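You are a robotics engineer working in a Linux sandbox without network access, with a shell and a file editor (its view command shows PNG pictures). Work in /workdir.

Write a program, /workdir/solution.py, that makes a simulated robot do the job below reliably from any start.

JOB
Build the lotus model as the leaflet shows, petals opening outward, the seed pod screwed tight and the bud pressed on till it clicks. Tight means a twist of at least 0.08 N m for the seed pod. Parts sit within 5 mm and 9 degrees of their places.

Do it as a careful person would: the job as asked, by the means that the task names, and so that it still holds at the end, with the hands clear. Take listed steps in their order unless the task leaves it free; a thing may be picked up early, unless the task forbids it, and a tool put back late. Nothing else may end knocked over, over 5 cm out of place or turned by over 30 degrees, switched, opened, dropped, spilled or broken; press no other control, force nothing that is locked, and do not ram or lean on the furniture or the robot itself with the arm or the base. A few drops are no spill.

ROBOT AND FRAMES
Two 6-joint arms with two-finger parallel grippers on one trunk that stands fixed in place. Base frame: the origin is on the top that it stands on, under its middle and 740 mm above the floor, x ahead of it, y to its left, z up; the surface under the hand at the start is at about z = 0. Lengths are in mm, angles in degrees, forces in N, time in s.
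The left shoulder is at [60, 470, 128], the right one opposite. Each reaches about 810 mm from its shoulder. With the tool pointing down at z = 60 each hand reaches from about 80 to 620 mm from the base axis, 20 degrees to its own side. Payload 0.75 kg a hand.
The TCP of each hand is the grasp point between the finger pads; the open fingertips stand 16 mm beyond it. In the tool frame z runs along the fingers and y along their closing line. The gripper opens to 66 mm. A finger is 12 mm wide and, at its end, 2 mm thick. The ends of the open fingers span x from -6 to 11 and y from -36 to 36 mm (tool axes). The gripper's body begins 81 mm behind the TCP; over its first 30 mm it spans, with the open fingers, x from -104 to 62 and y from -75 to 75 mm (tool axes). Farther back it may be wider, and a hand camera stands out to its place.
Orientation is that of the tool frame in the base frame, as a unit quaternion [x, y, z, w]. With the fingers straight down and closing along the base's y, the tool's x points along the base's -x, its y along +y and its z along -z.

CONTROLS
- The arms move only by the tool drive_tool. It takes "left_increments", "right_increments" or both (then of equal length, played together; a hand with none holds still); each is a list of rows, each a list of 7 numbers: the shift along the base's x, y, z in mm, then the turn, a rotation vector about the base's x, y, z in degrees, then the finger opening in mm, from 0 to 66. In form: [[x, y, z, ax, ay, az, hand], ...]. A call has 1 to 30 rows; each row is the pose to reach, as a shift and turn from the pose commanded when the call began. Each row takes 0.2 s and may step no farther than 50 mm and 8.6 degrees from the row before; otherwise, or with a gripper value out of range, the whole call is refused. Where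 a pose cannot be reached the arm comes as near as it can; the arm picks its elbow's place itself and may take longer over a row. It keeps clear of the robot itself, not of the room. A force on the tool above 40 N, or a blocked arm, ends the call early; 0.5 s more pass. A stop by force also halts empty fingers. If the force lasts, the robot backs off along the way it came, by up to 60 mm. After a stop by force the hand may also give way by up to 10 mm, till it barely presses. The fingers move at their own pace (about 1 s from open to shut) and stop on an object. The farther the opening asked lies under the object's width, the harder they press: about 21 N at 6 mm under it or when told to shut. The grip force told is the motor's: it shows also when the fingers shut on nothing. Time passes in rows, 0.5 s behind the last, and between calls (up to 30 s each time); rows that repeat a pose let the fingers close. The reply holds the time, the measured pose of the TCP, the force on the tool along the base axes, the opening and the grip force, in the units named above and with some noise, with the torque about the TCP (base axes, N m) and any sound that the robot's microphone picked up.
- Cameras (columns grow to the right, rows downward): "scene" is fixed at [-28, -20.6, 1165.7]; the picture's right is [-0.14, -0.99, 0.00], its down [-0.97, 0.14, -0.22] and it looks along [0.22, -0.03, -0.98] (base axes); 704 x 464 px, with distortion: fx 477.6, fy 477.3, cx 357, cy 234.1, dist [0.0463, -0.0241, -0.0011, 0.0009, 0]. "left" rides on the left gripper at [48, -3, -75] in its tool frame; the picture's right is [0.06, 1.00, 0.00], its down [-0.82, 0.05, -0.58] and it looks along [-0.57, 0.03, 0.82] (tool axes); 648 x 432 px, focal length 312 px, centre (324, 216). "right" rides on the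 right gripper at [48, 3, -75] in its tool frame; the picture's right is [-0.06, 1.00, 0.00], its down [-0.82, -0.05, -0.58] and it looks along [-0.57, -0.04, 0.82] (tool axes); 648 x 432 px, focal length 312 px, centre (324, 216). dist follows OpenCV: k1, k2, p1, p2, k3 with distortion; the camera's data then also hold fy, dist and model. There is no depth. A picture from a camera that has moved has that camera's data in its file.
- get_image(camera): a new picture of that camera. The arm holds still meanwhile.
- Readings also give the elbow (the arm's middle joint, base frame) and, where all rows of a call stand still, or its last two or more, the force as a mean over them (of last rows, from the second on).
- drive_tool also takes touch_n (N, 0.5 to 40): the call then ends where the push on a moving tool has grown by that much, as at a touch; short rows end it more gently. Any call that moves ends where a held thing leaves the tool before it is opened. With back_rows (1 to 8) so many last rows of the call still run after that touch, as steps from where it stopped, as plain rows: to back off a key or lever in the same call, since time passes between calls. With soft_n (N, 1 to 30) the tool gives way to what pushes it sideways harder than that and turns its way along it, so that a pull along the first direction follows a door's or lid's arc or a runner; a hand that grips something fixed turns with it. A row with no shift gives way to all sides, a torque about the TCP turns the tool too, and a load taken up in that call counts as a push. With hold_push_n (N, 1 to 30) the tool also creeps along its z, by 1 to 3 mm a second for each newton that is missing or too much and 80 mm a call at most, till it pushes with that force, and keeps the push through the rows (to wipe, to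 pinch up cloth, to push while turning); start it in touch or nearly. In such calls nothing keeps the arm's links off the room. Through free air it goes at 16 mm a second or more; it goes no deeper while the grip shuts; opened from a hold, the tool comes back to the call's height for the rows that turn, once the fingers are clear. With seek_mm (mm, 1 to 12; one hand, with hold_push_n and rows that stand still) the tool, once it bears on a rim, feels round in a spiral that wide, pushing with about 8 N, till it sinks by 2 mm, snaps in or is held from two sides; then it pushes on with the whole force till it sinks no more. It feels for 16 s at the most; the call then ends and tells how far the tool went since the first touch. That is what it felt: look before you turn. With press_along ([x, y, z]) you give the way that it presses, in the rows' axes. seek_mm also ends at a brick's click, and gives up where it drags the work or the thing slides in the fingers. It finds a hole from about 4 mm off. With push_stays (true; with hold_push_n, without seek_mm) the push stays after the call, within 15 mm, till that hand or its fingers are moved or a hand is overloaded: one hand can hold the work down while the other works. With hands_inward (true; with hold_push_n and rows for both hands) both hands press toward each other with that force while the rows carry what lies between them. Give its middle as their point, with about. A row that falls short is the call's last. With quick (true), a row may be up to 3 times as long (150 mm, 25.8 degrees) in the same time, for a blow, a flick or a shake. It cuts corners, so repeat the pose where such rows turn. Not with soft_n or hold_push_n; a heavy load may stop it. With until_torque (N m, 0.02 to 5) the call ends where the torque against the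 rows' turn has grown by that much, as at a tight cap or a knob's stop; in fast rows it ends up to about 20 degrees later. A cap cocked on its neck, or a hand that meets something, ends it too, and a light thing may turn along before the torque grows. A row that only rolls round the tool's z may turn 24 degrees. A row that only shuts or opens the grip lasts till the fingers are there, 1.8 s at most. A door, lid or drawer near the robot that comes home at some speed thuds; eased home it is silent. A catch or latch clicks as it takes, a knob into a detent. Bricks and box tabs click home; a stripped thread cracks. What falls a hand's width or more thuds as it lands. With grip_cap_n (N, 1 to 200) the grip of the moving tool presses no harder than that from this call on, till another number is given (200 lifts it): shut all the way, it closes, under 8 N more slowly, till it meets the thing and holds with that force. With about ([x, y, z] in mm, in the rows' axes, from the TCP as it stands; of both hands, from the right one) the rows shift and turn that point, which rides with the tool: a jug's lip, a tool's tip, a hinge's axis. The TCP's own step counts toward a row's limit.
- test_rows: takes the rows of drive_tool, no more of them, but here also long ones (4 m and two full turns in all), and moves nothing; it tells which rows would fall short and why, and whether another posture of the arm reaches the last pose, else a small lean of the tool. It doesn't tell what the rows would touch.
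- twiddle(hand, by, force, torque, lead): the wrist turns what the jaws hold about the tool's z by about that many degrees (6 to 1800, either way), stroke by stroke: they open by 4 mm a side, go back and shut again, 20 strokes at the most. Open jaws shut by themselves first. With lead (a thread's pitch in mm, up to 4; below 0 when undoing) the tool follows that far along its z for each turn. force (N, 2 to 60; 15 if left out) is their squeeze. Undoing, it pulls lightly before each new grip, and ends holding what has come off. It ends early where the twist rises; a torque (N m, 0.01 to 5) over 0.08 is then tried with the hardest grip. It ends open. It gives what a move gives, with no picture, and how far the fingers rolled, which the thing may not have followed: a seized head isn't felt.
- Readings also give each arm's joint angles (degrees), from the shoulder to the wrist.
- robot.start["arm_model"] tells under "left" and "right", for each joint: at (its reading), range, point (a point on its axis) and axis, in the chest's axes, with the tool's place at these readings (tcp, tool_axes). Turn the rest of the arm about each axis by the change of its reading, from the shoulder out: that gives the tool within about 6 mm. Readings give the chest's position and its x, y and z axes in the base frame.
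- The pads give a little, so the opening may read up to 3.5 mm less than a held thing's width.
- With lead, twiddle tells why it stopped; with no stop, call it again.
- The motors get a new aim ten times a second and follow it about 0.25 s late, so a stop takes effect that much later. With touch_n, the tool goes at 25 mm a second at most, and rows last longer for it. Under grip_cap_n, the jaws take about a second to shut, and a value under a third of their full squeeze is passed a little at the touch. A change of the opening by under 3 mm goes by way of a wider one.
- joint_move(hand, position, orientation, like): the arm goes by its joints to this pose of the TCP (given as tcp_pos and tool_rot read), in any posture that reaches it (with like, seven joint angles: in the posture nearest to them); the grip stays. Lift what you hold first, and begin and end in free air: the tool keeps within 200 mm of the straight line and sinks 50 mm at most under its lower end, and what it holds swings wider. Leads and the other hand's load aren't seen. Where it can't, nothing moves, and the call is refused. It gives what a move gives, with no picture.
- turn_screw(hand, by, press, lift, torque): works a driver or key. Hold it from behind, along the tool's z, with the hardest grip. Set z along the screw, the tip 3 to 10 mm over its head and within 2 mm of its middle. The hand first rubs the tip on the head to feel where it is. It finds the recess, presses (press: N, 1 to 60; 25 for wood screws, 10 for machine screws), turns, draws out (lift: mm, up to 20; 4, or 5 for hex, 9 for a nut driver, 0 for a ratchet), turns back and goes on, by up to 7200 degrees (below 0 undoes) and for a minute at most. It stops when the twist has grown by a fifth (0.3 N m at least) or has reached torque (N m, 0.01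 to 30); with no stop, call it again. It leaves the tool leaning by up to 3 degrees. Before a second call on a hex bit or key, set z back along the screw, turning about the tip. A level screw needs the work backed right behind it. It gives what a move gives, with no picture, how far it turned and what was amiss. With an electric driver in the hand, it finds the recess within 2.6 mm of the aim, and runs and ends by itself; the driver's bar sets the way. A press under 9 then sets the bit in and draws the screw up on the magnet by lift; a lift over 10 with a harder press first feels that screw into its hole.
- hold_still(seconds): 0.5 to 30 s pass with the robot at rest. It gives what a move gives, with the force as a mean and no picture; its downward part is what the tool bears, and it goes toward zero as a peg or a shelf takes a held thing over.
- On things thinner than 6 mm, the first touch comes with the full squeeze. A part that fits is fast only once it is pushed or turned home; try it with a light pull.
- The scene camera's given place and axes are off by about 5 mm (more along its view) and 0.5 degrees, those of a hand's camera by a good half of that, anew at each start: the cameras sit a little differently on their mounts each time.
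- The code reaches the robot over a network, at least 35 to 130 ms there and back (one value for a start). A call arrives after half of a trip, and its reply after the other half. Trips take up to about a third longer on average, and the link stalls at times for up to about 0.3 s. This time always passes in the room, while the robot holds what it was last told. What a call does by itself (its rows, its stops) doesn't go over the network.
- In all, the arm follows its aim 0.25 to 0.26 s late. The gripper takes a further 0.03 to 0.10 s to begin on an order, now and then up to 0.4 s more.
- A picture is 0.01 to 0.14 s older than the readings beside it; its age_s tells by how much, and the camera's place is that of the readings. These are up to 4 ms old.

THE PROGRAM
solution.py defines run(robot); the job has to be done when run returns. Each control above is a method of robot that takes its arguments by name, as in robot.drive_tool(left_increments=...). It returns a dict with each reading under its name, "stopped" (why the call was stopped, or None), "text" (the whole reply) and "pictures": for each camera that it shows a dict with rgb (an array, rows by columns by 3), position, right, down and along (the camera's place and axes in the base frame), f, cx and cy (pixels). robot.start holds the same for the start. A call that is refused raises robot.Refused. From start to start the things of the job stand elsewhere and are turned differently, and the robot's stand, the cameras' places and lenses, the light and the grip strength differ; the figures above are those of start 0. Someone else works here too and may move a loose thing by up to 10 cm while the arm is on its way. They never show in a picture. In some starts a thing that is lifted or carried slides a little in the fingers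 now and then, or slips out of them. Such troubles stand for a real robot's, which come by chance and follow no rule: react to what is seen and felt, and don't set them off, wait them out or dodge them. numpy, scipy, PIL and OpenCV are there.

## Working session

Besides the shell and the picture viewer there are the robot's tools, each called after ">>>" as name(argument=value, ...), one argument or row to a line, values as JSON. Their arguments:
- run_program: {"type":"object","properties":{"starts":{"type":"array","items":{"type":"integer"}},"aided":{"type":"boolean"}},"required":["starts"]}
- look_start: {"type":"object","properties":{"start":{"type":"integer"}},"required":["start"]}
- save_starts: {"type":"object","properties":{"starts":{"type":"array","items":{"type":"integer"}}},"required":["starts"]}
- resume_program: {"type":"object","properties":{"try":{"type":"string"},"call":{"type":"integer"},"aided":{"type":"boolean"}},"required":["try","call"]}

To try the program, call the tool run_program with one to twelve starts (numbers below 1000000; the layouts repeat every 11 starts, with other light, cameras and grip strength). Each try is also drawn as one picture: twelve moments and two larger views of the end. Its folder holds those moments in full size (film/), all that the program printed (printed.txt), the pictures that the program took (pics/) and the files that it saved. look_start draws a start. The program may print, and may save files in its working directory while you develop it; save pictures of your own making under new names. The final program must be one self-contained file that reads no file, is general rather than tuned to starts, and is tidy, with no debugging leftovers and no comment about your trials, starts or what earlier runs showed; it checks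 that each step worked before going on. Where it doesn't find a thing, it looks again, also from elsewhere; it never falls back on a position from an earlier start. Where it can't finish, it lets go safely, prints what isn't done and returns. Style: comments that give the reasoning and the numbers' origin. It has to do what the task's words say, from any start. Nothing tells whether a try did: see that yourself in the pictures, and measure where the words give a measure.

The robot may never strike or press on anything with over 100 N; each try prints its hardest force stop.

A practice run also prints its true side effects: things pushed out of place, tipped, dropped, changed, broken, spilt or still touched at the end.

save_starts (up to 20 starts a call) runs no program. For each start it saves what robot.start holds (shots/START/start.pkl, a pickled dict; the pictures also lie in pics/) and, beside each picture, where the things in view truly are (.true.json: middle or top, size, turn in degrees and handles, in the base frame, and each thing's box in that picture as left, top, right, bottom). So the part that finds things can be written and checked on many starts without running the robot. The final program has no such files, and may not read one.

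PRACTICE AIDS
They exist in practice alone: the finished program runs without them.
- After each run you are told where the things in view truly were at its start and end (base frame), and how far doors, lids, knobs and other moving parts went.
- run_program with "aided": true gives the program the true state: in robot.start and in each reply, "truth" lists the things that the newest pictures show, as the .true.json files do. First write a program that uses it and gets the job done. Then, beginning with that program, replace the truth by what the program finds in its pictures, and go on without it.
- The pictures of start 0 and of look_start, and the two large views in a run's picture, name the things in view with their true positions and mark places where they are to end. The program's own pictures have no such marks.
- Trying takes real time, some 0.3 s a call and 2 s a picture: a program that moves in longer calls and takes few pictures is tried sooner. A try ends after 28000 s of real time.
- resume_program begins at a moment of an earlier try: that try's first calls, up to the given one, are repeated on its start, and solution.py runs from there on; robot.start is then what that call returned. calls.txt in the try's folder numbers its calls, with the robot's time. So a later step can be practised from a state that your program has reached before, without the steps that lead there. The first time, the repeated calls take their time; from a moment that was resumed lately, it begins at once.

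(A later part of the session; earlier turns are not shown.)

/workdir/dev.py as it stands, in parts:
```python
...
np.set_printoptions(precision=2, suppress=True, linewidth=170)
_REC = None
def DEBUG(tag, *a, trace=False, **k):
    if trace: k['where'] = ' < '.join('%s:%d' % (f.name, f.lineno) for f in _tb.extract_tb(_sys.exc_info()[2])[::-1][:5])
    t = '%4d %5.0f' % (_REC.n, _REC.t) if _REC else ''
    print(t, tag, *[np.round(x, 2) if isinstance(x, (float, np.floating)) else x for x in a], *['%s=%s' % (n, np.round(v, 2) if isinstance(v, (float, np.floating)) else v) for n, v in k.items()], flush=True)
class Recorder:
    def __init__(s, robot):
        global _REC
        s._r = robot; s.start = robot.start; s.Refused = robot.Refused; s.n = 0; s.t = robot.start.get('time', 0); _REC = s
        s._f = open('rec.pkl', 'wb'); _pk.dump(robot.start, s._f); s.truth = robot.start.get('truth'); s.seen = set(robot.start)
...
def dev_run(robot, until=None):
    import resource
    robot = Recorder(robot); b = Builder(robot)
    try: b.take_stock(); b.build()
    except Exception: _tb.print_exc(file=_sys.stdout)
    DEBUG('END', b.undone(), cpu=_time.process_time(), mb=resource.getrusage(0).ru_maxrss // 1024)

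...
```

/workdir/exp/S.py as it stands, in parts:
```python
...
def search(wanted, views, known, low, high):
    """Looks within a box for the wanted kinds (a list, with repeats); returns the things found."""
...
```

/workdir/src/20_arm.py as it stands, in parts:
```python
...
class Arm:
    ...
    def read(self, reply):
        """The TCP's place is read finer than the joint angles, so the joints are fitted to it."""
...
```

>>> run_program(
  starts=[22,25,27],
)

```text
start 22: the program ran to its end; ended at 1771 s after 773 calls; force stops 0; side effects: none; picture: runs/013_start22/film.png
truly, at the start (base frame, mm): blue pond base middle [216.0, -109.0, 13.0], turned 16.0 degrees; flower stem middle [363.0, 83.0, 70.0], turned -90.0 degrees; large petal middle [179.0, 48.0, 7.0], turned 43.0 degrees; large petal middle [496.0, 258.0, 3.0], turned -68.0 degrees; large petal middle [315.0, 163.0, 25.0], turned -19.0 degrees; large petal middle [420.0, 359.0, 3.0], turned 1.0 degrees; large petal middle [55.0, 322.0, 3.0], turned 43.0 degrees; large petal middle [149.0, 143.0, 3.0], turned 65.0 degrees; small petal middle [394.0, -452.0, 10.0], turned -171.0 degrees; small petal middle [450.0, -350.0, 3.0], turned 29.0 degrees; small petal middle [226.0, -535.0, 5.0], turned 142.0 degrees; small petal middle [292.0, -498.0, 19.0], turned -112.0 degrees; small petal middle [282.0, -593.0, 3.0], turned -42.0 degrees; small petal middle [356.0, -573.0, 3.0], turned 142.0 degrees; yellow stamen ring middle [300.0, -332.0, 20.0], turned 25.0 degrees; bud stalk middle [391.0, -395.0, 84.0], turned -90.0 degrees
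truly, at the end (base frame, mm): blue pond base middle [208.0, -119.0, 13.0], turned 23.0 degrees; flower stem middle [175.0, -122.0, 64.0], turned 144.0 degrees; large petal middle [173.0, 52.0, 6.0], turned 43.0 degrees; large petal middle [140.0, -172.0, 115.0], turned -127.0 degrees; large petal middle [315.0, 163.0, 25.0], turned -19.0 degrees; large petal middle [420.0, 359.0, 3.0], turned 1.0 degrees; large petal middle [55.0, 322.0, 3.0], turned 43.0 degrees; large petal middle [199.0, -179.0, 115.0], turned -66.0 degrees; small petal middle [119.0, -66.0, 15.0], turned 104.0 degrees; small petal middle [450.0, -350.0, 3.0], turned 29.0 degrees; small petal middle [226.0, -536.0, 5.0], turned 142.0 degrees; small petal middle [185.0, -5.0, 3.0], turned -158.0 degrees; small petal middle [282.0, -593.0, 3.0], turned -42.0 degrees; small petal middle [356.0, -573.0, 3.0], turned 142.0 degrees; yellow stamen ring middle [175.0, -125.0, 112.0], turned -94.0 degrees; bud stalk middle [350.0, -7.0, 5.0], turned -47.0 degrees
 0.2  0.1 -0.2 -0.2 -0.1] car=[ 0.3 -0.6  0.   0. ]
 726  1681 SEEK bud (2, 0) 3 start=[ 1.9 -0.3  9.7] dt=12.6 f=[-2.  -1.3  2. ] op=30.4
 728  1681   after 0.75 0.03 hand=[ -0.    3.9 -52.4] seen=[ -0.1   3.5 -52.9] tilt=[-2. -1. -1.] held=[ 0.3  0.  -0.1  1.9  0.2  0.7] car=[-0.5 -0.1  0.2  0. ]
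 731  1686   out 0.80 0.05 hand=[0.6 4.6 3.1] seen=[0.2 5.2 3.5] tilt=[-1. -0. -2.] held=[-0.1 -0.2 -0.   0.4 -0.   0.1] car=[ 0.7  0.4 -0.2  0. ]
 734  1702 SEEK bud (0, 2) 6 start=[-0.5  1.9  6.7] dt=12.6 f=[-0.2 -0.6  1.2] op=30.3
 736  1702   after 0.77 0.03 hand=[ -1.6   3.7 -59.1] seen=[ -2.6   3.5 -59.3] tilt=[-1. -1.  0.] held=[ 0.2  0.  -0.   0.6 -0.1  0.2] car=[-0.2  0.9 -0.1 -0. ]
 739  1707   out 0.77 0.05 hand=[-2.1  5.2  4.3] seen=[-1.5  5.6  5. ] tilt=[-0. -0.  0.] held=[-0.3  0.   0.2 -0.3  0.1 -0.1] car=[ 0.3 -0.4 -0.4 -0. ]
 742  1722 SEEK bud (-1.5, -1.5) 6 start=[-1.2 -1.5  6.1] dt=12.5 f=[-0.1  0.1  1.5] op=30.3
 744  1722   after 0.77 0.04 hand=[ -2.8  -0.2 -71.8] seen=[ -3.3  -0.3 -71.9] tilt=[ 1.  0. -0.] held=[ 0.2 -0.1 -0.4  0.9  0.   0.2] car=[0.2 0.1 0.1 0. ]
 748  1728   out 0.76 0.05 hand=[-2.5  2.4  2.8] seen=[-1.5  1.4  2.7] tilt=[ 2.  0. -2.] held=[-0.1  0.  -0.   1.3 -0.   0.3] car=[-0.9 -0.9  0.3 -0. ]
 751  1744 SEEK bud (0, 0) 6 start=[ 0.3  0.  10.7] dt=12.6 f=[-0.9 -0.7  2.5] op=30.3
 753  1744   after 0.77 0.04 hand=[ -0.3   2.5 -55.4] seen=[ -0.5   2.2 -55.6] tilt=[-2. -1.  2.] held=[ 0.2 -0.1  0.2 -0.9  0.  -0.2] car=[-0.3  0.4 -0.   0. ]
 754  1747 PUSH 10 f=[-0.9  0.5  2.5]
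 756  1747   pushed 0.76 0.03 hand=[ -1.    2.9 -95.9] seen=[ -1.1   2.6 -95.7] tilt=[-2. -1.  3.] held=[-0.2  0.2  0.1 -0.4  0.4 -0.3] car=[-0.4 -0.1 -0.   0. ]
 757  1750 PUSH 15 f=[-2.8 -6.2 18. ]
 759  1750   pushed 0.77 0.02 hand=[   1.2    2.6 -116.3] seen=[   1.     2.4 -116.1] tilt=[-2. -2.  3.] held=[-0.1 -0.2 -0.  -0.9  0.3  0.3] car=[-0.2  0.  -0.1  0. ]
 760  1753 PUSH 20 f=[-7.5 -8.3 22.9]
 762  1753   pushed 0.76 0.02 hand=[   2.4    1.6 -116.5] seen=[   1.4    1.5 -116. ] tilt=[-1. -1.  4.] held=[-0.4  0.1 -0.2 -0.9  0.6  0.7] car=[-0.5  0.4 -0.  -0. ]
 763  1756 PUSH 25 f=[-10.6 -11.3  30. ]
 765  1756   pushed 0.72 0.02 hand=[   2.6    0.4 -116.6] seen=[   2.1    0.9 -116.3] tilt=[ 0. -2.  5.] held=[-0.4  0.1 -0.1 -1.7 -0.6  1.8] car=[-0.5  0.3  0.  -0. ]
 770  1761   left 0.04 0.03 hand=[0. 0. 0.] seen=[0.1 0.2 0.2] tilt=[ 0.  0. -0.] held=[-0.1  0.3  0.2 -0.4  0.1 -0.2] car=[ 0.1 -0.2  0.  -0. ]
 773  1771 END [] cpu=88.16 mb=241

start 25: the program ran to its end; ended at 1332 s after 660 calls; force stops 1, the hardest at 40 N; side effects: none; picture: runs/013_start25/film.png
truly, at the start (base frame, mm): blue pond base middle [293.0, 44.0, 13.0], turned -87.0 degrees; flower stem middle [461.0, 124.0, 58.0], turned -115.0 degrees; large petal middle [210.0, 390.0, 7.0], turned 26.0 degrees; large petal middle [194.0, 282.0, 3.0], turned -74.0 degrees; large petal middle [366.0, 216.0, 11.0], turned -33.0 degrees; large petal middle [325.0, 556.0, 3.0], turned 107.0 degrees; large petal middle [340.0, 327.0, 18.0], turned 166.0 degrees; large petal middle [456.0, 538.0, 3.0], turned 70.0 degrees; small petal middle [461.0, 12.0, 3.0], turned 143.0 degrees; small petal middle [446.0, -401.0, 3.0], turned -158.0 degrees; small petal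 middle [249.0, -111.0, 11.0], turned -158.0 degrees; small petal middle [189.0, -247.0, 3.0], turned 78.0 degrees; small petal middle [435.0, -283.0, 11.0], turned -4.0 degrees; small petal middle [493.0, -278.0, 3.0], turned 100.0 degrees; yellow stamen ring middle [472.0, -52.0, 12.0], turned -151.0 degrees; bud stalk middle [441.0, -245.0, 84.0], turned -90.0 degrees
truly, at the end (base frame, mm): blue pond base middle [294.0, 51.0, 13.0], turned -87.0 degrees; flower stem middle [305.0, 82.0, 64.0], turned 153.0 degrees; large petal middle [238.0, 76.0, 29.0], turned -155.0 degrees; large petal middle [192.0, 282.0, 3.0], turned -75.0 degrees; large petal middle [366.0, 216.0, 11.0], turned -33.0 degrees; large petal middle [325.0, 556.0, 3.0], turned 107.0 degrees; large petal middle [334.0, 35.0, 29.0], turned -77.0 degrees; large petal middle [456.0, 538.0, 3.0], turned 70.0 degrees; small petal middle [461.0, 12.0, 3.0], turned 143.0 degrees; small petal middle [446.0, -401.0, 3.0], turned -158.0 degrees; small petal middle [255.0, -118.0, 11.0], turned -134.0 degrees; small petal middle [303.0, 115.0, 124.0], turned 93.0 degrees; small petal middle [435.0, -283.0, 11.0], turned -4.0 degrees; small petal middle [493.0, -278.0, 3.0], turned 100.0 degrees; yellow stamen ring middle [305.0, 81.0, 112.0], turned -132.0 degrees; bud stalk middle [442.0, -246.0, 84.0], turned -90.0 degrees
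0.55 -1 0 1 3 cost=8.67 brushed=0
 546  1142   sight small [0.76] moved=[-0.4 -0.5  1.  -0.7 -0.5 -0.2]
 552  1149   at grasp 0.54 [ 0.36  0.14  0.47 -0.55  0.14  0.02]
 553  1150   gripped across 0.55 -1 0 1 3 opening=32.0 width=32.95
 555  1152   sight small [0.43, 0.4, 0.42, 0.33, 0.17, 0.4] moved=[-0.1 -0.8  0.7  2.2 -0.5 -1.9]
 555  1152 TROUBLE the small petal is not where it was where=sight:1723 < pick:1765 < mount:1984 < build:2011
 566  1172 plan right [ 247. -113.    9.] across 0.55 -1 -15 1 5 cost=8.69 brushed=0
 569  1179   sight small [0.66] moved=[ 0.1 -0.1  0.6 -0.1 -0.4 -0.2]
 575  1187   at grasp 1.14 [-0.77 -0.83 -0.03 -0.07 -0.07  0.2 ]
 576  1188   gripped across 0.55 -1 -15 1 5 opening=32.0 width=32.95
 578  1190   sight small [0.39, 0.39, 0.4, 0.39, 0.2, 0.38] moved=[-0.3 -1.1  0.3  2.8 -0.5 -1.5]
 578  1190 TROUBLE the small petal is not where it was where=sight:1723 < pick:1765 < mount:1984 < build:2011
 589  1210 plan right [ 248. -119.    9.] across 0.55 -1 -15 1 5 cost=8.47 brushed=0
 592  1218   sight small [0.65] moved=[ 0.1 -0.1  0.7 -0.1 -0.4 -0. ]
 598  1225   at grasp 0.79 [-0.58  0.43  0.09  0.51 -0.07 -0.19]
 599  1227   gripped across 0.55 -1 -15 1 5 opening=32.1 width=32.95
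 601  1229   sight small [0.36, 0.38, 0.36, 0.37, 0.2, 0.37] moved=[-2.  -0.8  0.8  2.5 -2.5 -2.7]
 601  1229 TROUBLE the small petal is not where it was where=sight:1723 < pick:1765 < mount:1984 < build:2011
 612  1248 plan right [ 251. -121.   10.] across 0.55 -1 -15 1 5 cost=8.22 brushed=0
 614  1255   sight small [0.64] moved=[-0.2 -0.3  0.6 -0.2  0.2 -0.1]
 621  1263   at grasp 0.75 [ 0.28 -0.34 -0.63  0.14 -0.44  0.02]
 622  1264   gripped across 0.55 -1 -15 1 5 opening=31.9 width=32.95
 624  1266   sight small [0.38, 0.36, 0.38, 0.38, 0.15, 0.38] moved=[-1.1 -0.8  0.4  2.3 -1.4 -0.1]
 624  1266 TROUBLE the small petal is not where it was where=sight:1723 < pick:1765 < mount:1984 < build:2011
 635  1286 plan right [ 255. -120.   10.] across 0.55 -1 -15 1 5 cost=8.07 brushed=0
 638  1294   sight small [0.64] moved=[-0.1 -0.3  0.3 -0.3 -0.2 -0. ]
 644  1301   at grasp 0.77 [ 0.54 -0.4   0.56 -0.54 -0.2   0.07]
 645  1302   gripped across 0.55 -1 -15 1 5 opening=32.0 width=32.95
 647  1304   sight small [0.39, 0.38, 0.39, 0.39, 0.15, 0.4] moved=[  0.2  -0.4   4.6   2.6 -15.1   0.4]
 647  1304 TROUBLE the small petal is not where it was where=sight:1723 < pick:1765 < mount:1984 < build:2011
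 660  1332 END ['small', 'stalk', 'bud'] cpu=80.48 mb=278

start 27: the program ran to its end; ended at 1625 s after 744 calls; force stops 0; side effects: none; picture: runs/013_start27/film.png
truly, at the start (base frame, mm): blue pond base middle [274.0, 93.0, 13.0], turned 175.0 degrees; flower stem middle [463.0, 104.0, 58.0], turned 78.0 degrees; large petal middle [205.0, 341.0, 3.0], turned -145.0 degrees; large petal middle [200.0, 555.0, 3.0], turned 62.0 degrees; large petal middle [412.0, 233.0, 31.0], turned 151.0 degrees; large petal middle [388.0, 321.0, 21.0], turned 0.0 degrees; large petal middle [490.0, 373.0, 6.0], turned -8.0 degrees; large petal middle [324.0, 589.0, 3.0], turned 33.0 degrees; small petal middle [217.0, -327.0, 3.0], turned 71.0 degrees; small petal middle [337.0, -406.0, 3.0], turned -5.0 degrees; small petal middle [187.0, -174.0, 3.0], turned 175.0 degrees; small petal middle [312.0, -72.0, 10.0], turned -133.0 degrees; small petal middle [488.0, -325.0, 6.0], turned -25.0 degrees; yellow stamen ring middle [523.0, -212.0, 12.0], turned 122.0 degrees; bud stalk middle [441.0, -245.0, 84.0], turned -90.0 degrees; round lotus leaf middle [413.0, -86.0, 41.0], turned -86.0 degrees
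truly, at the end (base frame, mm): blue pond base middle [275.0, 90.0, 13.0], turned 175.0 degrees; flower stem middle [303.0, 74.0, 64.0], turned -125.0 degrees; large petal middle [205.0, 341.0, 3.0], turned -145.0 degrees; large petal middle [200.0, 555.0, 3.0], turned 62.0 degrees; large petal middle [412.0, 233.0, 31.0], turned 151.0 degrees; large petal middle [247.0, 47.0, 115.0], turned -156.0 degrees; large petal middle [296.0, 13.0, 115.0], turned -95.0 degrees; large petal middle [324.0, 589.0, 3.0], turned 33.0 degrees; small petal middle [462.0, -409.0, 3.0], turned -53.0 degrees; small petal middle [217.0, -327.0, 3.0], turned 71.0 degrees; small petal middle [337.0, -406.0, 3.0], turned -5.0 degrees; small petal middle [187.0, -174.0, 3.0], turned 175.0 degrees; small petal middle [281.0, 56.0, 107.0], turned -95.0 degrees; small petal middle [209.0, 193.0, 3.0], turned 176.0 degrees; yellow stamen ring middle [302.0, 73.0, 112.0], turned -4.0 degrees; bud stalk middle [195.0, 74.0, 78.0], turned 44.0 degrees
t 0.65 0.75 hand=[ 5.4 -0.6  7.2] seen=[5.9 1.4 7.4] tilt=[-1. -1.  1.] held=[-0.1  0.2 -0.2 -0.3  0.2 -0.5] car=[-0.   1.6  0.2 -0.2]
 707  1552    reply drive_tool None {'the right tool went since the first touch': [2.0, -3.9, -1.6]}
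 707  1552 SEEK bud (0, 2) 6 start=[-0.6  2.   7.7] dt=17.6 f=[ 2.2  7.9 12.3] op=30.3
 709  1552   after 0.69 0.19 hand=[ 2.6 -0.8  5.5] seen=[ 0.3 -0.4  5.9] tilt=[ 2.  5. -1.] held=[-0.2 -0.2 -0.3  0.   6.2  1.3] car=[ 0.4  0.4  0.2 -0.1]
 712  1554   out 0.71 0.20 hand=[-6.  -2.8  1.7] seen=[-6.  -5.2  1.2] tilt=[ 2.  6. -1.] held=[ 0.3  0.3  0.4 -0.3 -0.1 -0.4] car=[ 1.7 -1.9  0.   0.1]
 715  1577    reply drive_tool None {'the right tool went since the first touch': [-3.6, -1.4, -0.3]}
 715  1577 SEEK bud (-1.5, -1.5) 6 start=[-3.1 -3.6  0.6] dt=17.9 f=[-0.6  0.5  8.7] op=30.3
 717  1577   after 0.68 0.04 hand=[-4.8 -2.5 -1.2] seen=[-4.7 -2.5 -1.1] tilt=[ 2. -2. -0.] held=[ 0.   0.1 -0.2 -0.4  0.2 -0.1] car=[ 0.4  0.   0.  -0. ]
 720  1579   out 0.69 0.04 hand=[-8.6 -3.7  2.6] seen=[-8.4 -4.6  2.9] tilt=[ 1. -1. -1.] held=[-0.2  0.1 -0.2  0.1 -0.1  0.2] car=[ 0.8 -0.6 -0.   0. ]
 723  1601    reply drive_tool None {'the right tool went since the first touch': [-3.4, -1.4, -0.2]}
 723  1601 SEEK bud (0, 0) 6 start=[ 0.4 -0.5 -0.9] dt=17.0 f=[ 0.6  2.6 10.3] op=30.3
 725  1601   after 0.71 0.04 hand=[-1.9  1.1 -1.1] seen=[-1.9  0.6 -1.1] tilt=[ 1. -1.  0.] held=[ 0.1 -0.1 -0.1 -0.3  0.3 -0.5] car=[ 0.4  0.   0.  -0. ]
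 726  1604 PUSH 10 f=[ 1.4  4.3 13.7]
 728  1604   pushed 0.69 0.05 hand=[ 0.1  1.9 -1.2] seen=[ 0.3  1.8 -1.4] tilt=[ 1. -1.  0.] held=[ 0.1 -0.2  0.1  0.   0.1  0. ] car=[ 0.1  0.2  0.  -0. ]
 729  1606 PUSH 15 f=[ 2.   9.  19.2]
 731  1606   pushed 0.70 0.03 hand=[ 2.6  2.6 -1.4] seen=[ 3.4  2.7 -1.1] tilt=[ 1. -2. -0.] held=[-0.2 -0.2  0.1  0.3 -0.   0.2] car=[ 0.2  0.5 -0.2 -0. ]
 732  1610 PUSH 20 f=[ 2.   8.4 23.8]
 734  1610   pushed 0.70 0.03 hand=[ 5.1  3.2 -1.3] seen=[ 3.9  2.6 -1.3] tilt=[ 2. -1.  1.] held=[ 0.2 -0.  -0.2 -0.7  1.8 -0.6] car=[ 0.4 -0.5 -0.1  0. ]
 735  1612 PUSH 25 f=[8.8 1.  9.6]
 737  1612   pushed 0.28 0.09 hand=[  6.9  -9.8 -40.7] seen=[ 13.6 -15.1 -40.4] tilt=[-5. -9. -0.] held=[ -1.5  -1.9   1.1   2.9 -10.4  -2. ] car=[ 1.2 -0.7  0.2 -0. ]
 739  1615    reply drive_tool None {'heard': 'thud'}
 742  1617   left 0.13 0.79 hand=[0. 0. 0.] seen=[ 4.9  2.1 -0.1] tilt=[ 1. -6. -0.] held=[ 1.9  1.6 -0.2  1.1 -5.6 -0. ] car=[-1.3  3.8 -0.1  0. ]
 744  1625 END [] cpu=85.66 mb=241
```

```bash
cd /workdir; cat > exp/an12.py <<'E'
import re,sys
for run in sys.argv[1:]:
    L=open('/workdir/runs/%s/printed.txt'%run).read().split('\n'); print('==',run)
    went='';cur=None
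    for l in L:
        if 'reply drive_tool' in l: went=re.sub(r"'the \w+ tool went since the first touch': ",'',l.split('drive_tool')[1]).replace('None','').strip()[:70]
        m=re.match(r'\s*(\d+)\s+\d+ SEEK (\w+) (\(.*?\)) (\d) start=(\[.*?\]) dt=([\d.]+)',l)
        if m: cur='%s %s F%s from%s %2.0fs %s'%(m[1],m[2],m[4],re.sub(r'\s+',' ',m[5]),float(m[6]),went); went=''
        m=re.search(r'after (\S+ \S+) hand=(\[.*?\]) seen=(\[.*?\]) tilt=(\[.*?\])',l)
        if m: print(cur,'->',m[1],re.sub(r'\s+',' ',m[3]+m[4]))
E
python3 exp/an12.py 013_start22 013_start27 | grep -v " bud " | cut -c1-150
```

```text
== 013_start22
86 stem F3 from[ 1.3 1.4 24.1] 19s {[1.8, -0.5, -1.4]} -> 0.73 0.58 [-0.2 -0.5 0.6][-2. 1. 1.]
94 stem F3 from[-0.4 1.1 18.7] 19s {[-2.0, 4.7, -0.1]} -> 0.73 0.58 [0.3 0.5 0.6][ 2. -2. 0.]
102 stem F6 from[-1.8 5.2 20.3] 17s {[4.4, -2.0, -0.2]} -> 0.71 0.55 [ 0.6 10.4 20.5][0. 0. 4.]
110 stem F6 from[-4.8 3.9 20.6]  6s stopped in row 2 (left hand): it sank and bears again, or is held from -> 0.71 0.54 [ 0.1 -0.4 0.5][-1. -1. -1.]
118 stem F6 from[ 0.7 0.1 22.2] 19s {[3.7, -2.9, 0.3]} -> 0.72 0.58 [-0.4 -0.5 0.6][-3. 2. 1.]
148 ring F3 from[-0.7 -0.2 17.6] 20s {[-4.4, 0.5, -4.7]} -> 0.43 0.77 [-1.2 -0.8 -1.4][-1. 2. 1.]
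156 ring F3 from[ 2.4 -2.5 17.5] 18s {[5.1, 2.3, -0.9]} -> 0.68 0.34 [-1.2 -0.5 14.6][ 3. 0. -2.]
164 ring F6 from[ 1.5 3.9 14.7] 18s {[-3.9, 2.3, -0.2]} -> 0.69 0.29 [-1.6 0.1 13.6][-1. 0. 3.]
172 ring F6 from[-1.4 -1.8 7.7] 18s {[0.3, -1.2, 0.1]} -> 0.69 0.75 [-0.4 -0.3 2.1][-0. 3. -1.]
180 ring F6 from[-0.2 -0.3 6.3] 18s {[-0.4, -0.1, 0.3]} -> 0.69 0.82 [ 0.4 -0.4 1.3][ 0. 0. -1.]
210 pod F3 from[ 0.5 0.2 10.5] 18s {[-0.8, -3.3, -0.9]} -> 0.86 0.80 [ 0.3 -0.2 6.3][ 0. 0. -0.]
218 pod F3 from[ 0.7 -0.8 10.1] 11s stopped in row 2 (right hand): it sank and bears again, or is held fro -> 0.86 0.83 [ 0.3 -0.2 5.7][ 0. -0. -4.]
226 pod F6 from[-0.5 2. 10.9] 17s {[5.5, -0.9, -3.3]} -> 0.89 0.77 [0.5 0.4 6.2][-1. 0. -3.]
234 pod F6 from[ 1.9 0.3 11.3] 18s {[-6.2, 2.4, -1.7]} -> 0.80 0.35 [-0.7 3.3 7.9][ 3. -5. 2.]
242 pod F6 from[-0.2 0.5 8.2] 17s {[-1.6, 5.3, -5.6]} -> 0.93 0.82 [-0. 0.7 6.4][ 0. -1. -2.]
291 large F3 from[-0.3 -0.5 13. ] 17s stopped in row 2 (right hand): it sank and bears again, or is held fro -> 0.77 0.79 [-0.6 0. 0.2][ 1. 4. -3.]
299 large F3 from[ 2.4 0.1 13.3]  4s stopped in row 2 (right hand): it sank and bears again, or is held fro -> 0.77 0.80 [-0. -0.1 0.7][0. 1. 0.]
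307 large F6 from[-0.2 1.9 13.7] 18s stopped in row 2 (right hand): it sank and bears again, or is held fro -> 0.43 0.79 [-5.5 1.7 10.3][-2. 13. -1.]
315 large F6 from[-1.1 -1. 14.6]  3s stopped in row 2 (right hand): it sank and bears again, or is held fro -> 0.78 0.79 [-0.3 0.1 0.8][0. 2. 0.]
323 large F6 from[-0.4 -0.6 15.3] 19s stopped in row 2 (right hand): it sank and bears again, or is held fro -> 0.77 0.79 [-0.7 0.1 0.3][ 1. 6. -2.]
374 large F3 from[-0.1 -0.2 14.7] 20s {[-2.8, -4.4, -4.3]} -> 0.81 0.73 [-0.3 0.5 0.9][ 0. 3. -0.]
382 large F3 from[ 3.8 0.3 13.7] 18s {[3.2, -4.8, -4.5]} -> 0.76 0.75 [-5. -8.9 13.1][-3. 5. 3.]
390 large F6 from[ 0.5 1.6 14.5]  5s stopped in row 2 (right hand): it sank and bears again, or is held fro -> 0.82 0.76 [-0.1 0.1 1. ][-0. -0. 1.]
398 large F6 from[-2. -1.9 14. ] 16s stopped in row 2 (right hand): it sank and bears again, or is held fro -> 0.48 0.78 [-7.3 0.3 10.1][ 1. 12. 3.]
407 large F6 from[-0.5 -2.3 15.4] 17s {[2.9, 1.1, -7.8]} -> 0.49 0.74 [-2.5 -1.6 9.9][4. 8. 2.]
415 large F6 from[ 1.6 3.2 11.7] 18s stopped in row 2 (right hand): it sank and bears again, or is held fro -> 0.84 0.76 [-0.6 -0.6 1.1][-4. 5. -0.]
465 small F3 from[-1.3 0.5 15. ] 18s {[5.8, -1.5, -0.6]} -> 0.52 0.76 [-1. 0.8 -2.4][ 0. 0. -2.]
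473 small F3 from[0.4 0.4 7.6] 18s {[4.2, -2.7, -2.1]} -> 0.62 0.81 [ -7. -13. 11.6][-1. 4. 7.]
481 small F6 from[-1.1 1.4 11.4] 17s {[-5.7, 3.0, -1.3]} -> 0.38 0.28 [ 0.1 5. 11.6][-1. 0. -5.]
489 small F6 from[-0.1 -0.9 12.8] 16s {[8.9, -3.2, -1.4]} -> 0.64 0.74 [-3.5 -8.1 12.3][-1. 3. 4.]
497 small F6 from[ 3. -1. 11.] 15s {[-9.9, -0.9, -1.4]} -> 0.39 0.80 [-0.5 1.4 11.9][-4. -1. -2.]
505 small F6 from[ 1.1 1.7 11.9] 17s {[-3.5, 5.1, -3.2]} -> 0.32 0.76 [ 3.5 8.6 12.9][ 1. 1. -4.]
513 small F6 from[-1.1 -4.2 16.1] 12s stopped in row 2 (left hand): it sank and bears again, or is held from -> 0.35 0.75 [-1.5 -1.9 14.3][-7. 6. -2.]
564 small F3 from[-0.6 0.6 12.1] 18s {[2.0, -2.6, -0.2]} -> 0.67 0.77 [-0.4 -0.2 0.4][-2. 1. 2.]
572 small F3 from[ 0.5 -1.1 8.5] 18s {[1.7, 0.8, -0.6]} -> 0.66 0.81 [-0.5 -0.3 0.4][-1. 1. -1.]
580 small F6 from[-4.4 0.1 12.1] 17s {[-1.7, 1.5, -1.9]} -> 0.64 0.81 [-4.8 -2.5 12.3][-2. 3. -1.]
588 small F6 from[-2.8 -1.9 12.6] 17s {[-4.9, -6.3, -3.7]} -> 0.57 0.77 [-5.7 -0.5 10.9][-5. 4. 1.]
596 small F6 from[-0.2 -2.7 9.7] 17s {[-5.5, -1.9, -3.9]} -> 0.61 0.60 [-4.1 -4.1 10. ][-7. 3. 2.]
605 small F6 from[-1.4 2.4 12.9] 18s {[7.7, 1.4, -2.6]} -> 0.59 0.70 [-5.6 -4.8 11.5][-7. 3. 3.]
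614 small F6 from[-0.9 -2.9 11.5] 18s {[-5.6, -5.5, -5.5]} -> 0.63 0.79 [-7.8 -7.2 10.1][-13. 2. 5.]
641 stalk F3 from[-0.2 -2.7 20.8] 18s {[-4.6, -3.1, -1.8]} -> 0.97 0.28 [-1.4 1.2 18.2][ 2. -2. -1.]
649 stalk F3 from[ 1. -0.2 18.2] 17s {[-5.0, -3.5, -1.8]} -> 0.95 0.26 [-1.1 -0.1 18.3][ 1. -0. -0.]
657 stalk F6 from[ 0.5 3. 18.9] 17s {[-3.6, -0.1, -2.5]} -> 0.96 0.29 [-1.2 2.3 18.4][-1. 0. -1.]
665 stalk F6 from[-3.2 1.2 18.7] 17s {[2.8, 0.8, -2.7]} -> 0.93 0.30 [-4. 1.7 18.8][1. 3. 0.]
673 stalk F6 from[-2.6 -1.3 18.5] 17s {[1.4, 0.0, -2.6]} -> 0.94 0.32 [-3.7 -0.3 18.9][0. 2. 0.]
681 stalk F6 from[-0.8 -2. 18.6] 18s {[-2.7, -2.9, -2.7]} -> 0.95 0.32 [ 1.4 -0.7 18.8][ 0. -2. -1.]
689 stalk F6 from[-0.1 0.5 18.7] 17s {[-1.8, -0.8, -2.6]} -> 0.95 0.31 [ 3.3 2.4 18.9][ 0. -1. -0.]
== 013_start27
83 stem F3 from[-0. 1.5 22.9] 18s {[-3.1, 3.7, -0.3]} -> 0.77 0.54 [-3. 1.3 20.1][ 1. 3. -1.]
91 stem F3 from[ 2.4 -1.8 22. ]  8s stopped in row 2 (left hand): it sank and bears again, or is held from -> 0.78 0.51 [0.1 0.3 0.6][-0. -1. 1.]
99 stem F6 from[ 0.6 3.1 21.8]  9s stopped in row 2 (left hand): it sank and bears again, or is held from -> 0.76 0.53 [-0.3 0.1 0.7][ 1. 0. -1.]
107 stem F6 from[-1.2 -1. 22.3] 19s {[2.9, -0.8, -0.1]} -> 0.77 0.51 [-0.2 0. 0.6][ 0. -1. -1.]
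115 stem F6 from[-1.8 0.8 21.2]  5s stopped in row 2 (left hand): it sank and bears again, or is held from -> 0.78 0.54 [-0.5 0. 0.8][1. 0. 0.]
149 ring F3 from[-1.1 0.4 14.4] 18s {[0.7, -3.8, -0.2]} -> 0.69 0.76 [ 0.5 -0.5 1.1][-4. -3. 2.]
157 ring F3 from[ 3.9 -2.1 16.5] 18s {[3.3, -6.2, -0.4]} -> 0.67 0.83 [ 5.4 -3. 14.3][ 5. -0. 3.]
165 ring F6 from[ 2.5 2.1 14.1] 18s {[0.0, -5.1, -0.9]} -> 0.64 0.84 [ 5.7 -0.2 14.4][-4. 1. -0.]
173 ring F6 from[ 1. -1.8 14. ] 17s {[1.4, 2.0, -0.7]} -> 0.65 0.51 [ 3. -1.1 14.1][ 2. 3. -2.]
181 ring F6 from[ 0.9 0.2 14.2] 12s stopped in row 2 (right hand): it sank and bears again, or is held fro -> 0.70 0.75 [ 0.1 -1.1 1. ][-3. -0. 0.]
211 pod F3 from[ 0.9 0.9 11.5] 18s {[-5.7, -0.2, -0.6]} -> 0.88 0.81 [ 0.3 -0.1 6.2][-1. 1. -1.]
219 pod F3 from[ 0.2 -2.8 7.5] 18s {[-3.2, -4.8, 0.0]} -> 0.89 0.85 [0.2 0.4 6.7][ 2. -0. -0.]
227 pod F6 from[3.8 3.3 8.1] 18s {[-4.1, 1.3, -0.6]} -> 0.85 0.80 [5.6 3.3 7.5][2. 6. 2.]
235 pod F6 from[-1.8 -2.3 7.9] 17s {[3.2, -2.9, -1.7]} -> 0.89 0.82 [-0.6 -0.1 6.4][-0. -1. 1.]
243 pod F6 from[2.8 2.5 8. ] 18s {[4.6, -0.1, -0.8]} -> 0.89 0.79 [-0.4 0.6 6.8][ 2. -0. 1.]
292 large F3 from[ 0.3 0.1 13.4] 19s {[-2.3, 0.7, -1.9]} -> 0.78 0.83 [-0.5 0. 0.9][ 1. 4. -1.]
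300 large F3 from[ 2.2 4.8 11.9] 17s {[-7.3, 6.3, -4.0]} -> 0.74 0.51 [-0.8 0.1 2.7][-1. 4. 1.]
308 large F6 from[-2.6 4.9 9.9] 14s {[-3.0, 8.6, -1.1]} -> 0.79 0.79 [-0.3 -0.2 1.4][ 1. 4. -2.]
316 large F6 from[-2.4 2.6 8. ]  7s stopped in row 2 (right hand): it sank and bears again, or is held fro -> 0.76 0.83 [-0.1 -0.2 1. ][ 0. 0. -5.]
324 large F6 from[-0.7 0. 14.1]  5s stopped in row 2 (right hand): it sank and bears again, or is held fro -> 0.80 0.85 [-0.5 -0.2 1. ][-2. 3. -1.]
371 large F3 from[-0.8 0.3 14.7] 19s {[3.1, -0.1, -1.7]} -> 0.79 0.74 [-0.9 0.6 1.1][ 1. 5. -2.]
379 large F3 from[ 3. -0.1 10. ] 12s stopped in row 2 (right hand): it sank and bears again, or is held fro -> 0.77 0.77 [-6.7 2.9 12.8][ 1. 5. -0.]
387 large F6 from[-0.1 3.4 16.3]  9s stopped in row 2 (right hand): it sank and bears again, or is held fro -> 0.78 0.78 [-4.4 7.6 13.1][ 1. 8. -1.]
395 large F6 from[-1. -1.9 14.4]  8s stopped in row 2 (right hand): it sank and bears again, or is held fro -> 0.76 0.75 [-3.3 2.5 13.1][ 1. 6. -2.]
403 large F6 from[ 0.2 -0.3 13. ] 19s {[1.7, 2.4, -2.1]} -> 0.77 0.70 [-0.9 -0.2 1.3][-2. 6. -0.]
455 small F3 from[-0.4 0.5 13.9] 14s {[8.3, 4.3, 0.1]} -> 0.49 0.70 [-5.9 -3.5 14.3][-1. 3. -1.]
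463 small F3 from[ 1.4 -0.8 12.8] 14s stopped in row 2 (left hand): it sank and bears again, or is held from -> 0.31 0.20 [ 5.1 -5.5 7.6][-12. 1. 1.]
471 small F6 from[ 0.5 0.5 13.6] 12s {[8.8, 3.0, -3.7]} -> 0.49 0.21 [-8. -3.8 12. ][-0. 1. 1.]
479 small F6 from[-2.4 -2.5 12. ] 14s stopped in row 2 (left hand): it sank and bears again, or is held from -> 0.38 0.67 [-5.2 4.1 9.4][-5. 4. -5.]
487 small F6 from[ 0.9 -0.1 14.7] 12s stopped in row 2 (left hand): it sank and bears again, or is held from -> 0.39 0.58 [-6.7 1.6 6.4][-7. 5. 3.]
551 small F3 from[-2.6 -0.8 15.7] 17s {[0.6, 1.0, -5.6]} -> 0.52 0.83 [-1.6 0.9 10.9][-0. 3. -2.]
559 small F3 from[ 4. 1.5 12.1] 17s {[1.4, 4.4, 1.4]} -> 0.51 0.81 [ 2.8 -1.6 12.2][-3. -0. 1.]
567 small F6 from[-1.4 6.4 12.8] 17s {[-4.2, 3.0, -1.0]} -> 0.61 0.78 [-3.8 2.4 11.5][-2. 3. 0.]
575 small F6 from[-1. -1.1 13.2] 17s {[-2.8, 5.5, -1.1]} -> 0.56 0.80 [-5.9 -9.9 11.1][-2. 3. 6.]
583 small F6 from[ 0.6 -3. 9.8] 17s {[3.8, -3.7, 0.2]} -> 0.56 0.31 [ 3.4 8.8 10.2][ 4. -1. -6.]
591 small F6 from[ 2.5 -1.7 12.6] 13s stopped in row 2 (right hand): it sank and bears again, or is held fro -> 0.47 0.32 [-0.2 -0.3 6.4][-6. 2. -2.]
621 stalk F3 from[-0.3 -1.7 21.7] 20s {[-1.4, -4.8, -1.6]} -> 0.86 0.58 [ 1.6 1.2 -0.4][ 3. -2. -3.]
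629 stalk F3 from[-3.3 0.1 16.2] 19s {[1.1, -3.8, -1.9]} -> 0.86 0.56 [ 0.9 0.7 -0.8][ 1. -0. -1.]
637 stalk F6 from[-3.5 -0.1 18.8] 18s {[2.0, -3.3, -2.2]} -> 0.87 0.55 [ 4.4 -0.7 19.2][ 1. -3. -0.]
645 stalk F6 from[-3.8 -3.6 19.1] 17s {[2.4, -2.9, -2.2]} -> 0.84 0.52 [ 3.4 -2.5 19.2][ 1. -2. -0.]
653 stalk F6 from[ 1. -4.3 19. ] 17s {[3.2, 2.9, -2.5]} -> 0.82 0.50 [ 5.1 -6.4 18.5][-3. 1. -1.]
661 stalk F6 from[-0.5 -1.8 19.7]  6s stopped in row 2 (right hand): it sank and bears again, or is held fro -> 0.83 0.51 [ 0.9 0.5 -0.5][-1. -0. -0.]
```

```bash
cd /workdir; python3 - <<'E'
p='dev.py'; s=open(p).read()
s=s.replace("for n, v in k.items()], flush=True)","for n, v in k.items()], flush=True, file=_LOG)")
s=s.replace("_REC = None\n","_REC = None; _LOG = None\n",1)
s=s.replace("        global _REC\n","        global _REC, _LOG\n        _LOG = open('log.txt', 'w')\n")
s=s.replace("except Exception: _tb.print_exc(file=_sys.stdout)","except Exception: _tb.print_exc(file=_LOG); print(_tb.format_exc()[-300:])")
open(p,'w').write(s)
E
ls runs/013_start22/dv | grep -E "over|first" | tr '\n' ' '; echo; ls runs/013_start27/dv | grep -E "over" | tr '\n' ' '; grep -E "first|over|lookout" runs/013_start22/printed.txt runs/013_start27/printed.txt runs/013_start25/printed.txt | grep -v TROUB | sed 's/runs.013_start//; s/.printed.txt//; s/  */ /g' | grep -E " over | first " | grep -v "reply" | cut -c1-170 | grep " over "
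```

```text
0079_first_stem_l.jpg 0079_first_stem_r.jpg 0083_over_stem_l.jpg 0083_over_stem_r.jpg 0141_first_ring_l.jpg 0141_first_ring_r.jpg 0145_over_ring_l.jpg 0145_over_ring_r.jpg 0203_first_pod_l.jpg 0203_first_pod_r.jpg 0207_over_pod_l.jpg 0207_over_pod_r.jpg 0284_first_large_l.jpg 0284_first_large_r.jpg 0288_over_large_l.jpg 0288_over_large_r.jpg 0367_first_large_l.jpg 0367_first_large_r.jpg 0371_over_large_l.jpg 0371_over_large_r.jpg 0457_first_small_l.jpg 0457_first_small_r.jpg 0462_over_small_l.jpg 0462_over_small_r.jpg 0556_first_small_l.jpg 0556_first_small_r.jpg 0561_over_small_l.jpg 0561_over_small_r.jpg 0634_first_stalk_l.jpg 0634_first_stalk_r.jpg 0638_over_stalk_l.jpg 0638_over_stalk_r.jpg 0710_first_bud_l.jpg 0710_first_bud_r.jpg 0714_over_bud_l.jpg 0714_over_bud_r.jpg 
0080_over_stem_l.jpg 0080_over_stem_r.jpg 0146_over_ring_l.jpg 0146_over_ring_r.jpg 0208_over_pod_l.jpg 0208_over_pod_r.jpg 0289_over_large_l.jpg 0289_over_large_r.jpg 0368_over_large_l.jpg 0368_over_large_r.jpg 0452_over_small_l.jpg 0452_over_small_r.jpg 0548_over_small_l.jpg 0548_over_small_r.jpg 0618_over_stalk_l.jpg 0618_over_stalk_r.jpg 0688_over_bud_l.jpg 0688_over_bud_r.jpg 22: 83 163 over 0.73 0.60 hand=[-0. 0.6 23.8] seen=[ 0.2 0.3 23.8] tilt=[ 0. -0. 0.] held=[ 0.3 -0.2 -0.3 -0. -0.2 -0.1] car=[0. 0.2 0.2 0.1]
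22: 145 311 over 0.72 0.82 hand=[ 1.4 0.1 15.8] seen=[ 1.3 -0.1 15.8] tilt=[ 0. -1. -0.] held=[0. 0.1 0.1 0.2 0. 0.4] car=[ 0. -0.1 -0.1 -0. ]
22: 207 468 over 0.87 0.82 hand=[-0.1 -0.6 12.3] seen=[ 0.2 -0.4 12.1] tilt=[ 0. -0. -0.] held=[-0.5 0.2 -0. -0.1 -0.2 0.7] car=[ 0.1 -0.2 0.2 0.2]
22: 288 643 over 0.74 0.83 hand=[ 0.4 -0.3 16.7] seen=[ 0.1 -0.4 16.8] tilt=[-0. 0. -0.] held=[ 0.1 0.2 0.1 -0.1 0.2 0. ] car=[-0.2 0.2 0.1 -0.1]
22: 371 804 over 0.74 0.72 hand=[-0.8 0.6 15.5] seen=[-0.8 0.4 15.9] tilt=[ 0. -0. 0.] held=[-0.1 -0.3 -0.1 0. -0.2 0. ] car=[ 0.1 0.2 0. -0. ]
22: 462 1009 over 0.48 0.78 hand=[ 0.2 -0.9 18.4] seen=[ 1. -3.5 18.7] tilt=[-3. 1. 1.] held=[-0.5 -0.1 -0. 0.1 2.7 -0.1] car=[-0.2 -0.2 -0.4 0.1]
22: 561 1244 over 0.56 0.85 hand=[ 0.6 -0.6 11.7] seen=[ 1.1 -0. 12.2] tilt=[ 1. -1. -1.] held=[-0.3 -0.4 0.2 0.1 0.3 0.1] car=[ 1.8 0.8 -0.7 0.9]
22: 638 1451 over 0.96 0.29 hand=[-0.9 0.2 26.5] seen=[-0.2 1.4 27. ] tilt=[-0. -0. -0.] held=[-0.3 -0.2 -0.2 0. 0.1 -0. ] car=[ 0.2 -2.2 -0.2 0.6]
22: 714 1644 over 0.78 0.06 hand=[-0.6 1.6 13.7] seen=[-0.8 2.5 13.9] tilt=[-0. -0. -0.] held=[ 0.3 0.1 0.2 0.1 -0.1 -0.1] car=[ 0.7 0.3 -0.6 -0. ]
27: 80 162 over 0.79 0.59 hand=[ 0. 0.2 23.6] seen=[ 0.2 0.2 23.4] tilt=[ 0. 0. -0.] held=[-0.2 -0.4 -0.2 -0.1 -0.1 0.1] car=[-0.1 0.1 0.6 0. ]
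27: 146 293 over 0.68 0.83 hand=[-0.6 0.1 22.2] seen=[-0.7 -0.2 22. ] tilt=[-0. 0. -0.] held=[-0. -0. -0. -0.1 0.2 0.2] car=[-0.2 -0. 0.3 0. ]
27: 208 442 over 0.92 0.85 hand=[-1.3 -0.3 10.4] seen=[-1.3 -0.7 10.3] tilt=[-0. 0. 0.] held=[-0.3 0.2 0.2 0.2 -0.1 -0.4] car=[ 0.4 0.4 -0.1 0. ]
27: 289 626 over 0.71 0.82 hand=[-0.4 -3.5 17.9] seen=[-0.4 -3.4 18. ] tilt=[-0. 0. -0.] held=[-0.2 0.1 0.3 0.2 0.5 -0. ] car=[-0.5 0.3 -0.3 -0.1]
27: 368 779 over 0.76 0.80 hand=[-1.6 1.1 18.9] seen=[-1.8 0.8 18.5] tilt=[0. 0. 0.] held=[-0.2 -0.1 0.8 -0.1 0.3 0.1] car=[ 0. -0.3 -0.3 -0. ]
27: 452 948 over 0.39 0.73 hand=[-0.1 0.1 14.8] seen=[ 0.1 -5.4 13.5] tilt=[1. 2. 1.] held=[ 0.8 0.3 -0.2 -0.6 0.6 0.5] car=[-0.2 3. 1.5 -1.2]
27: 548 1145 over 0.58 0.63 hand=[ 1.2 -0.4 18.2] seen=[ 1.6 0.7 19. ] tilt=[ 2. 3. -0.] held=[ 0.4 0.3 -0.1 -1.2 -1.4 -0.4] car=[-0.5 -1. -0.3 0.1]
27: 618 1315 over 0.85 0.60 hand=[ 1.2 1.8 26.7] seen=[ 0.9 1.4 26.1] tilt=[-0. 0. -0.] held=[ 0.3 -0. 0.1 0.5 0.3 0.3] car=[-0.4 -0.6 0.4 -0.1]
27: 688 1486 over 0.67 0.87 hand=[ 1.3 0.7 12.8] seen=[ 1.5 0.4 12.7] tilt=[-0. -0. 0.] held=[ 0.3 -0.3 -0.1 0.1 -0.1 -0.2] car=[ 0.4 0.4 0. -0.5]
25: 83 162 over 0.75 0.67 hand=[-3.4 -0.5 23.9] seen=[-2.7 0.3 23.5] tilt=[ 0. 0. -0.] held=[ 0. -0.3 -0. 0.4 -0.2 0.1] car=[-0.3 -0.3 0.5 0.1]
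25: 147 304 over 0.63 0.79 hand=[-1.8 0. 15.2] seen=[-2.1 -0.1 14.8] tilt=[-0. 0. -1.] held=[ 0.5 -0.1 0.2 0.5 -0.1 0.3] car=[-0.4 -0. 0. -0.1]
25: 237 473 over 0.89 0.79 hand=[-1.8 -0.4 12.1] seen=[-1.7 -0.6 11.9] tilt=[-0. -0. -0.] held=[ 0. 0.1 0.2 0.1 -0.1 0.2] car=[-0. 0.2 -0. -0. ]
25: 325 662 over 0.69 0.72 hand=[ 0.3 2.4 17. ] seen=[ 0.5 2.4 16.8] tilt=[0. 0. 0.] held=[-0.6 -0.2 -0.2 0.1 0.1 -0. ] car=[-0. 0.4 0.2 0.1]
25: 417 855 over 0.73 0.74 hand=[ 0.4 -0.3 19.9] seen=[ 0.4 -0.4 20. ] tilt=[-1. -0. 1.] held=[-0.5 -0.2 -0. -0.1 0.1 0. ] car=[-0.2 -0.1 0. -0.2]
25: 492 991 over 0.54 0.73 hand=[ 0.9 -0.2 13.5] seen=[ 0.6 -0.3 13.7] tilt=[ 0. -0. -0.] held=[ 0. 0.3 0.3 -0.1 -0. 0. ] car=[ 0.2 0.1 -0.2 -0. ]
```

```bash
cd /workdir; cat exp/mont.py | head -20; python3 exp/mont.py runs/013_start22/dv/0462_over* runs/013_start22/dv/0561_over* runs/013_start27/dv/0452_over* runs/013_start27/dv/0548_over* -o v/a.jpg -c 4 -s 0.75 --crop 330,60,990,700
```

```text
import sys, glob
from PIL import Image, ImageDraw
def mont(files, out, cols=3, scale=1.0, crop=None, rot=False):
    ims=[]
    for f in files:
        im=Image.open(f).convert('RGB')
        if crop: im=im.crop(crop)
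        if rot: im=im.rotate(180)
        if scale!=1: im=im.resize((int(im.width*scale),int(im.height*scale)),Image.LANCZOS)
        ImageDraw.Draw(im).text((3,3),f.split('/')[-1],fill=(255,255,0))
        ims.append(im)
    w=max(i.width for i in ims); h=max(i.height for i in ims)
    M=Image.new('RGB',(w*min(cols,len(ims)),h*((len(ims)+cols-1)//cols)))
    for k,im in enumerate(ims): M.paste(im,((k%cols)*w,(k//cols)*h))
    M.save(out)
if __name__=='__main__':
    import argparse
    a=argparse.ArgumentParser(); a.add_argument('files',nargs='+'); a.add_argument('-o',default='/workdir/v/m.png'); a.add_argument('-c',type=int,default=3); a.add_argument('-s',type=float,default=1); a.add_argument('--crop'); a.add_argument('--rot',action='store_true')
    a=a.parse_args()
    mont(a.files,a.o,a.c,a.s,tuple(map(int,a.crop.split(','))) if a.crop else None,a.rot)
```

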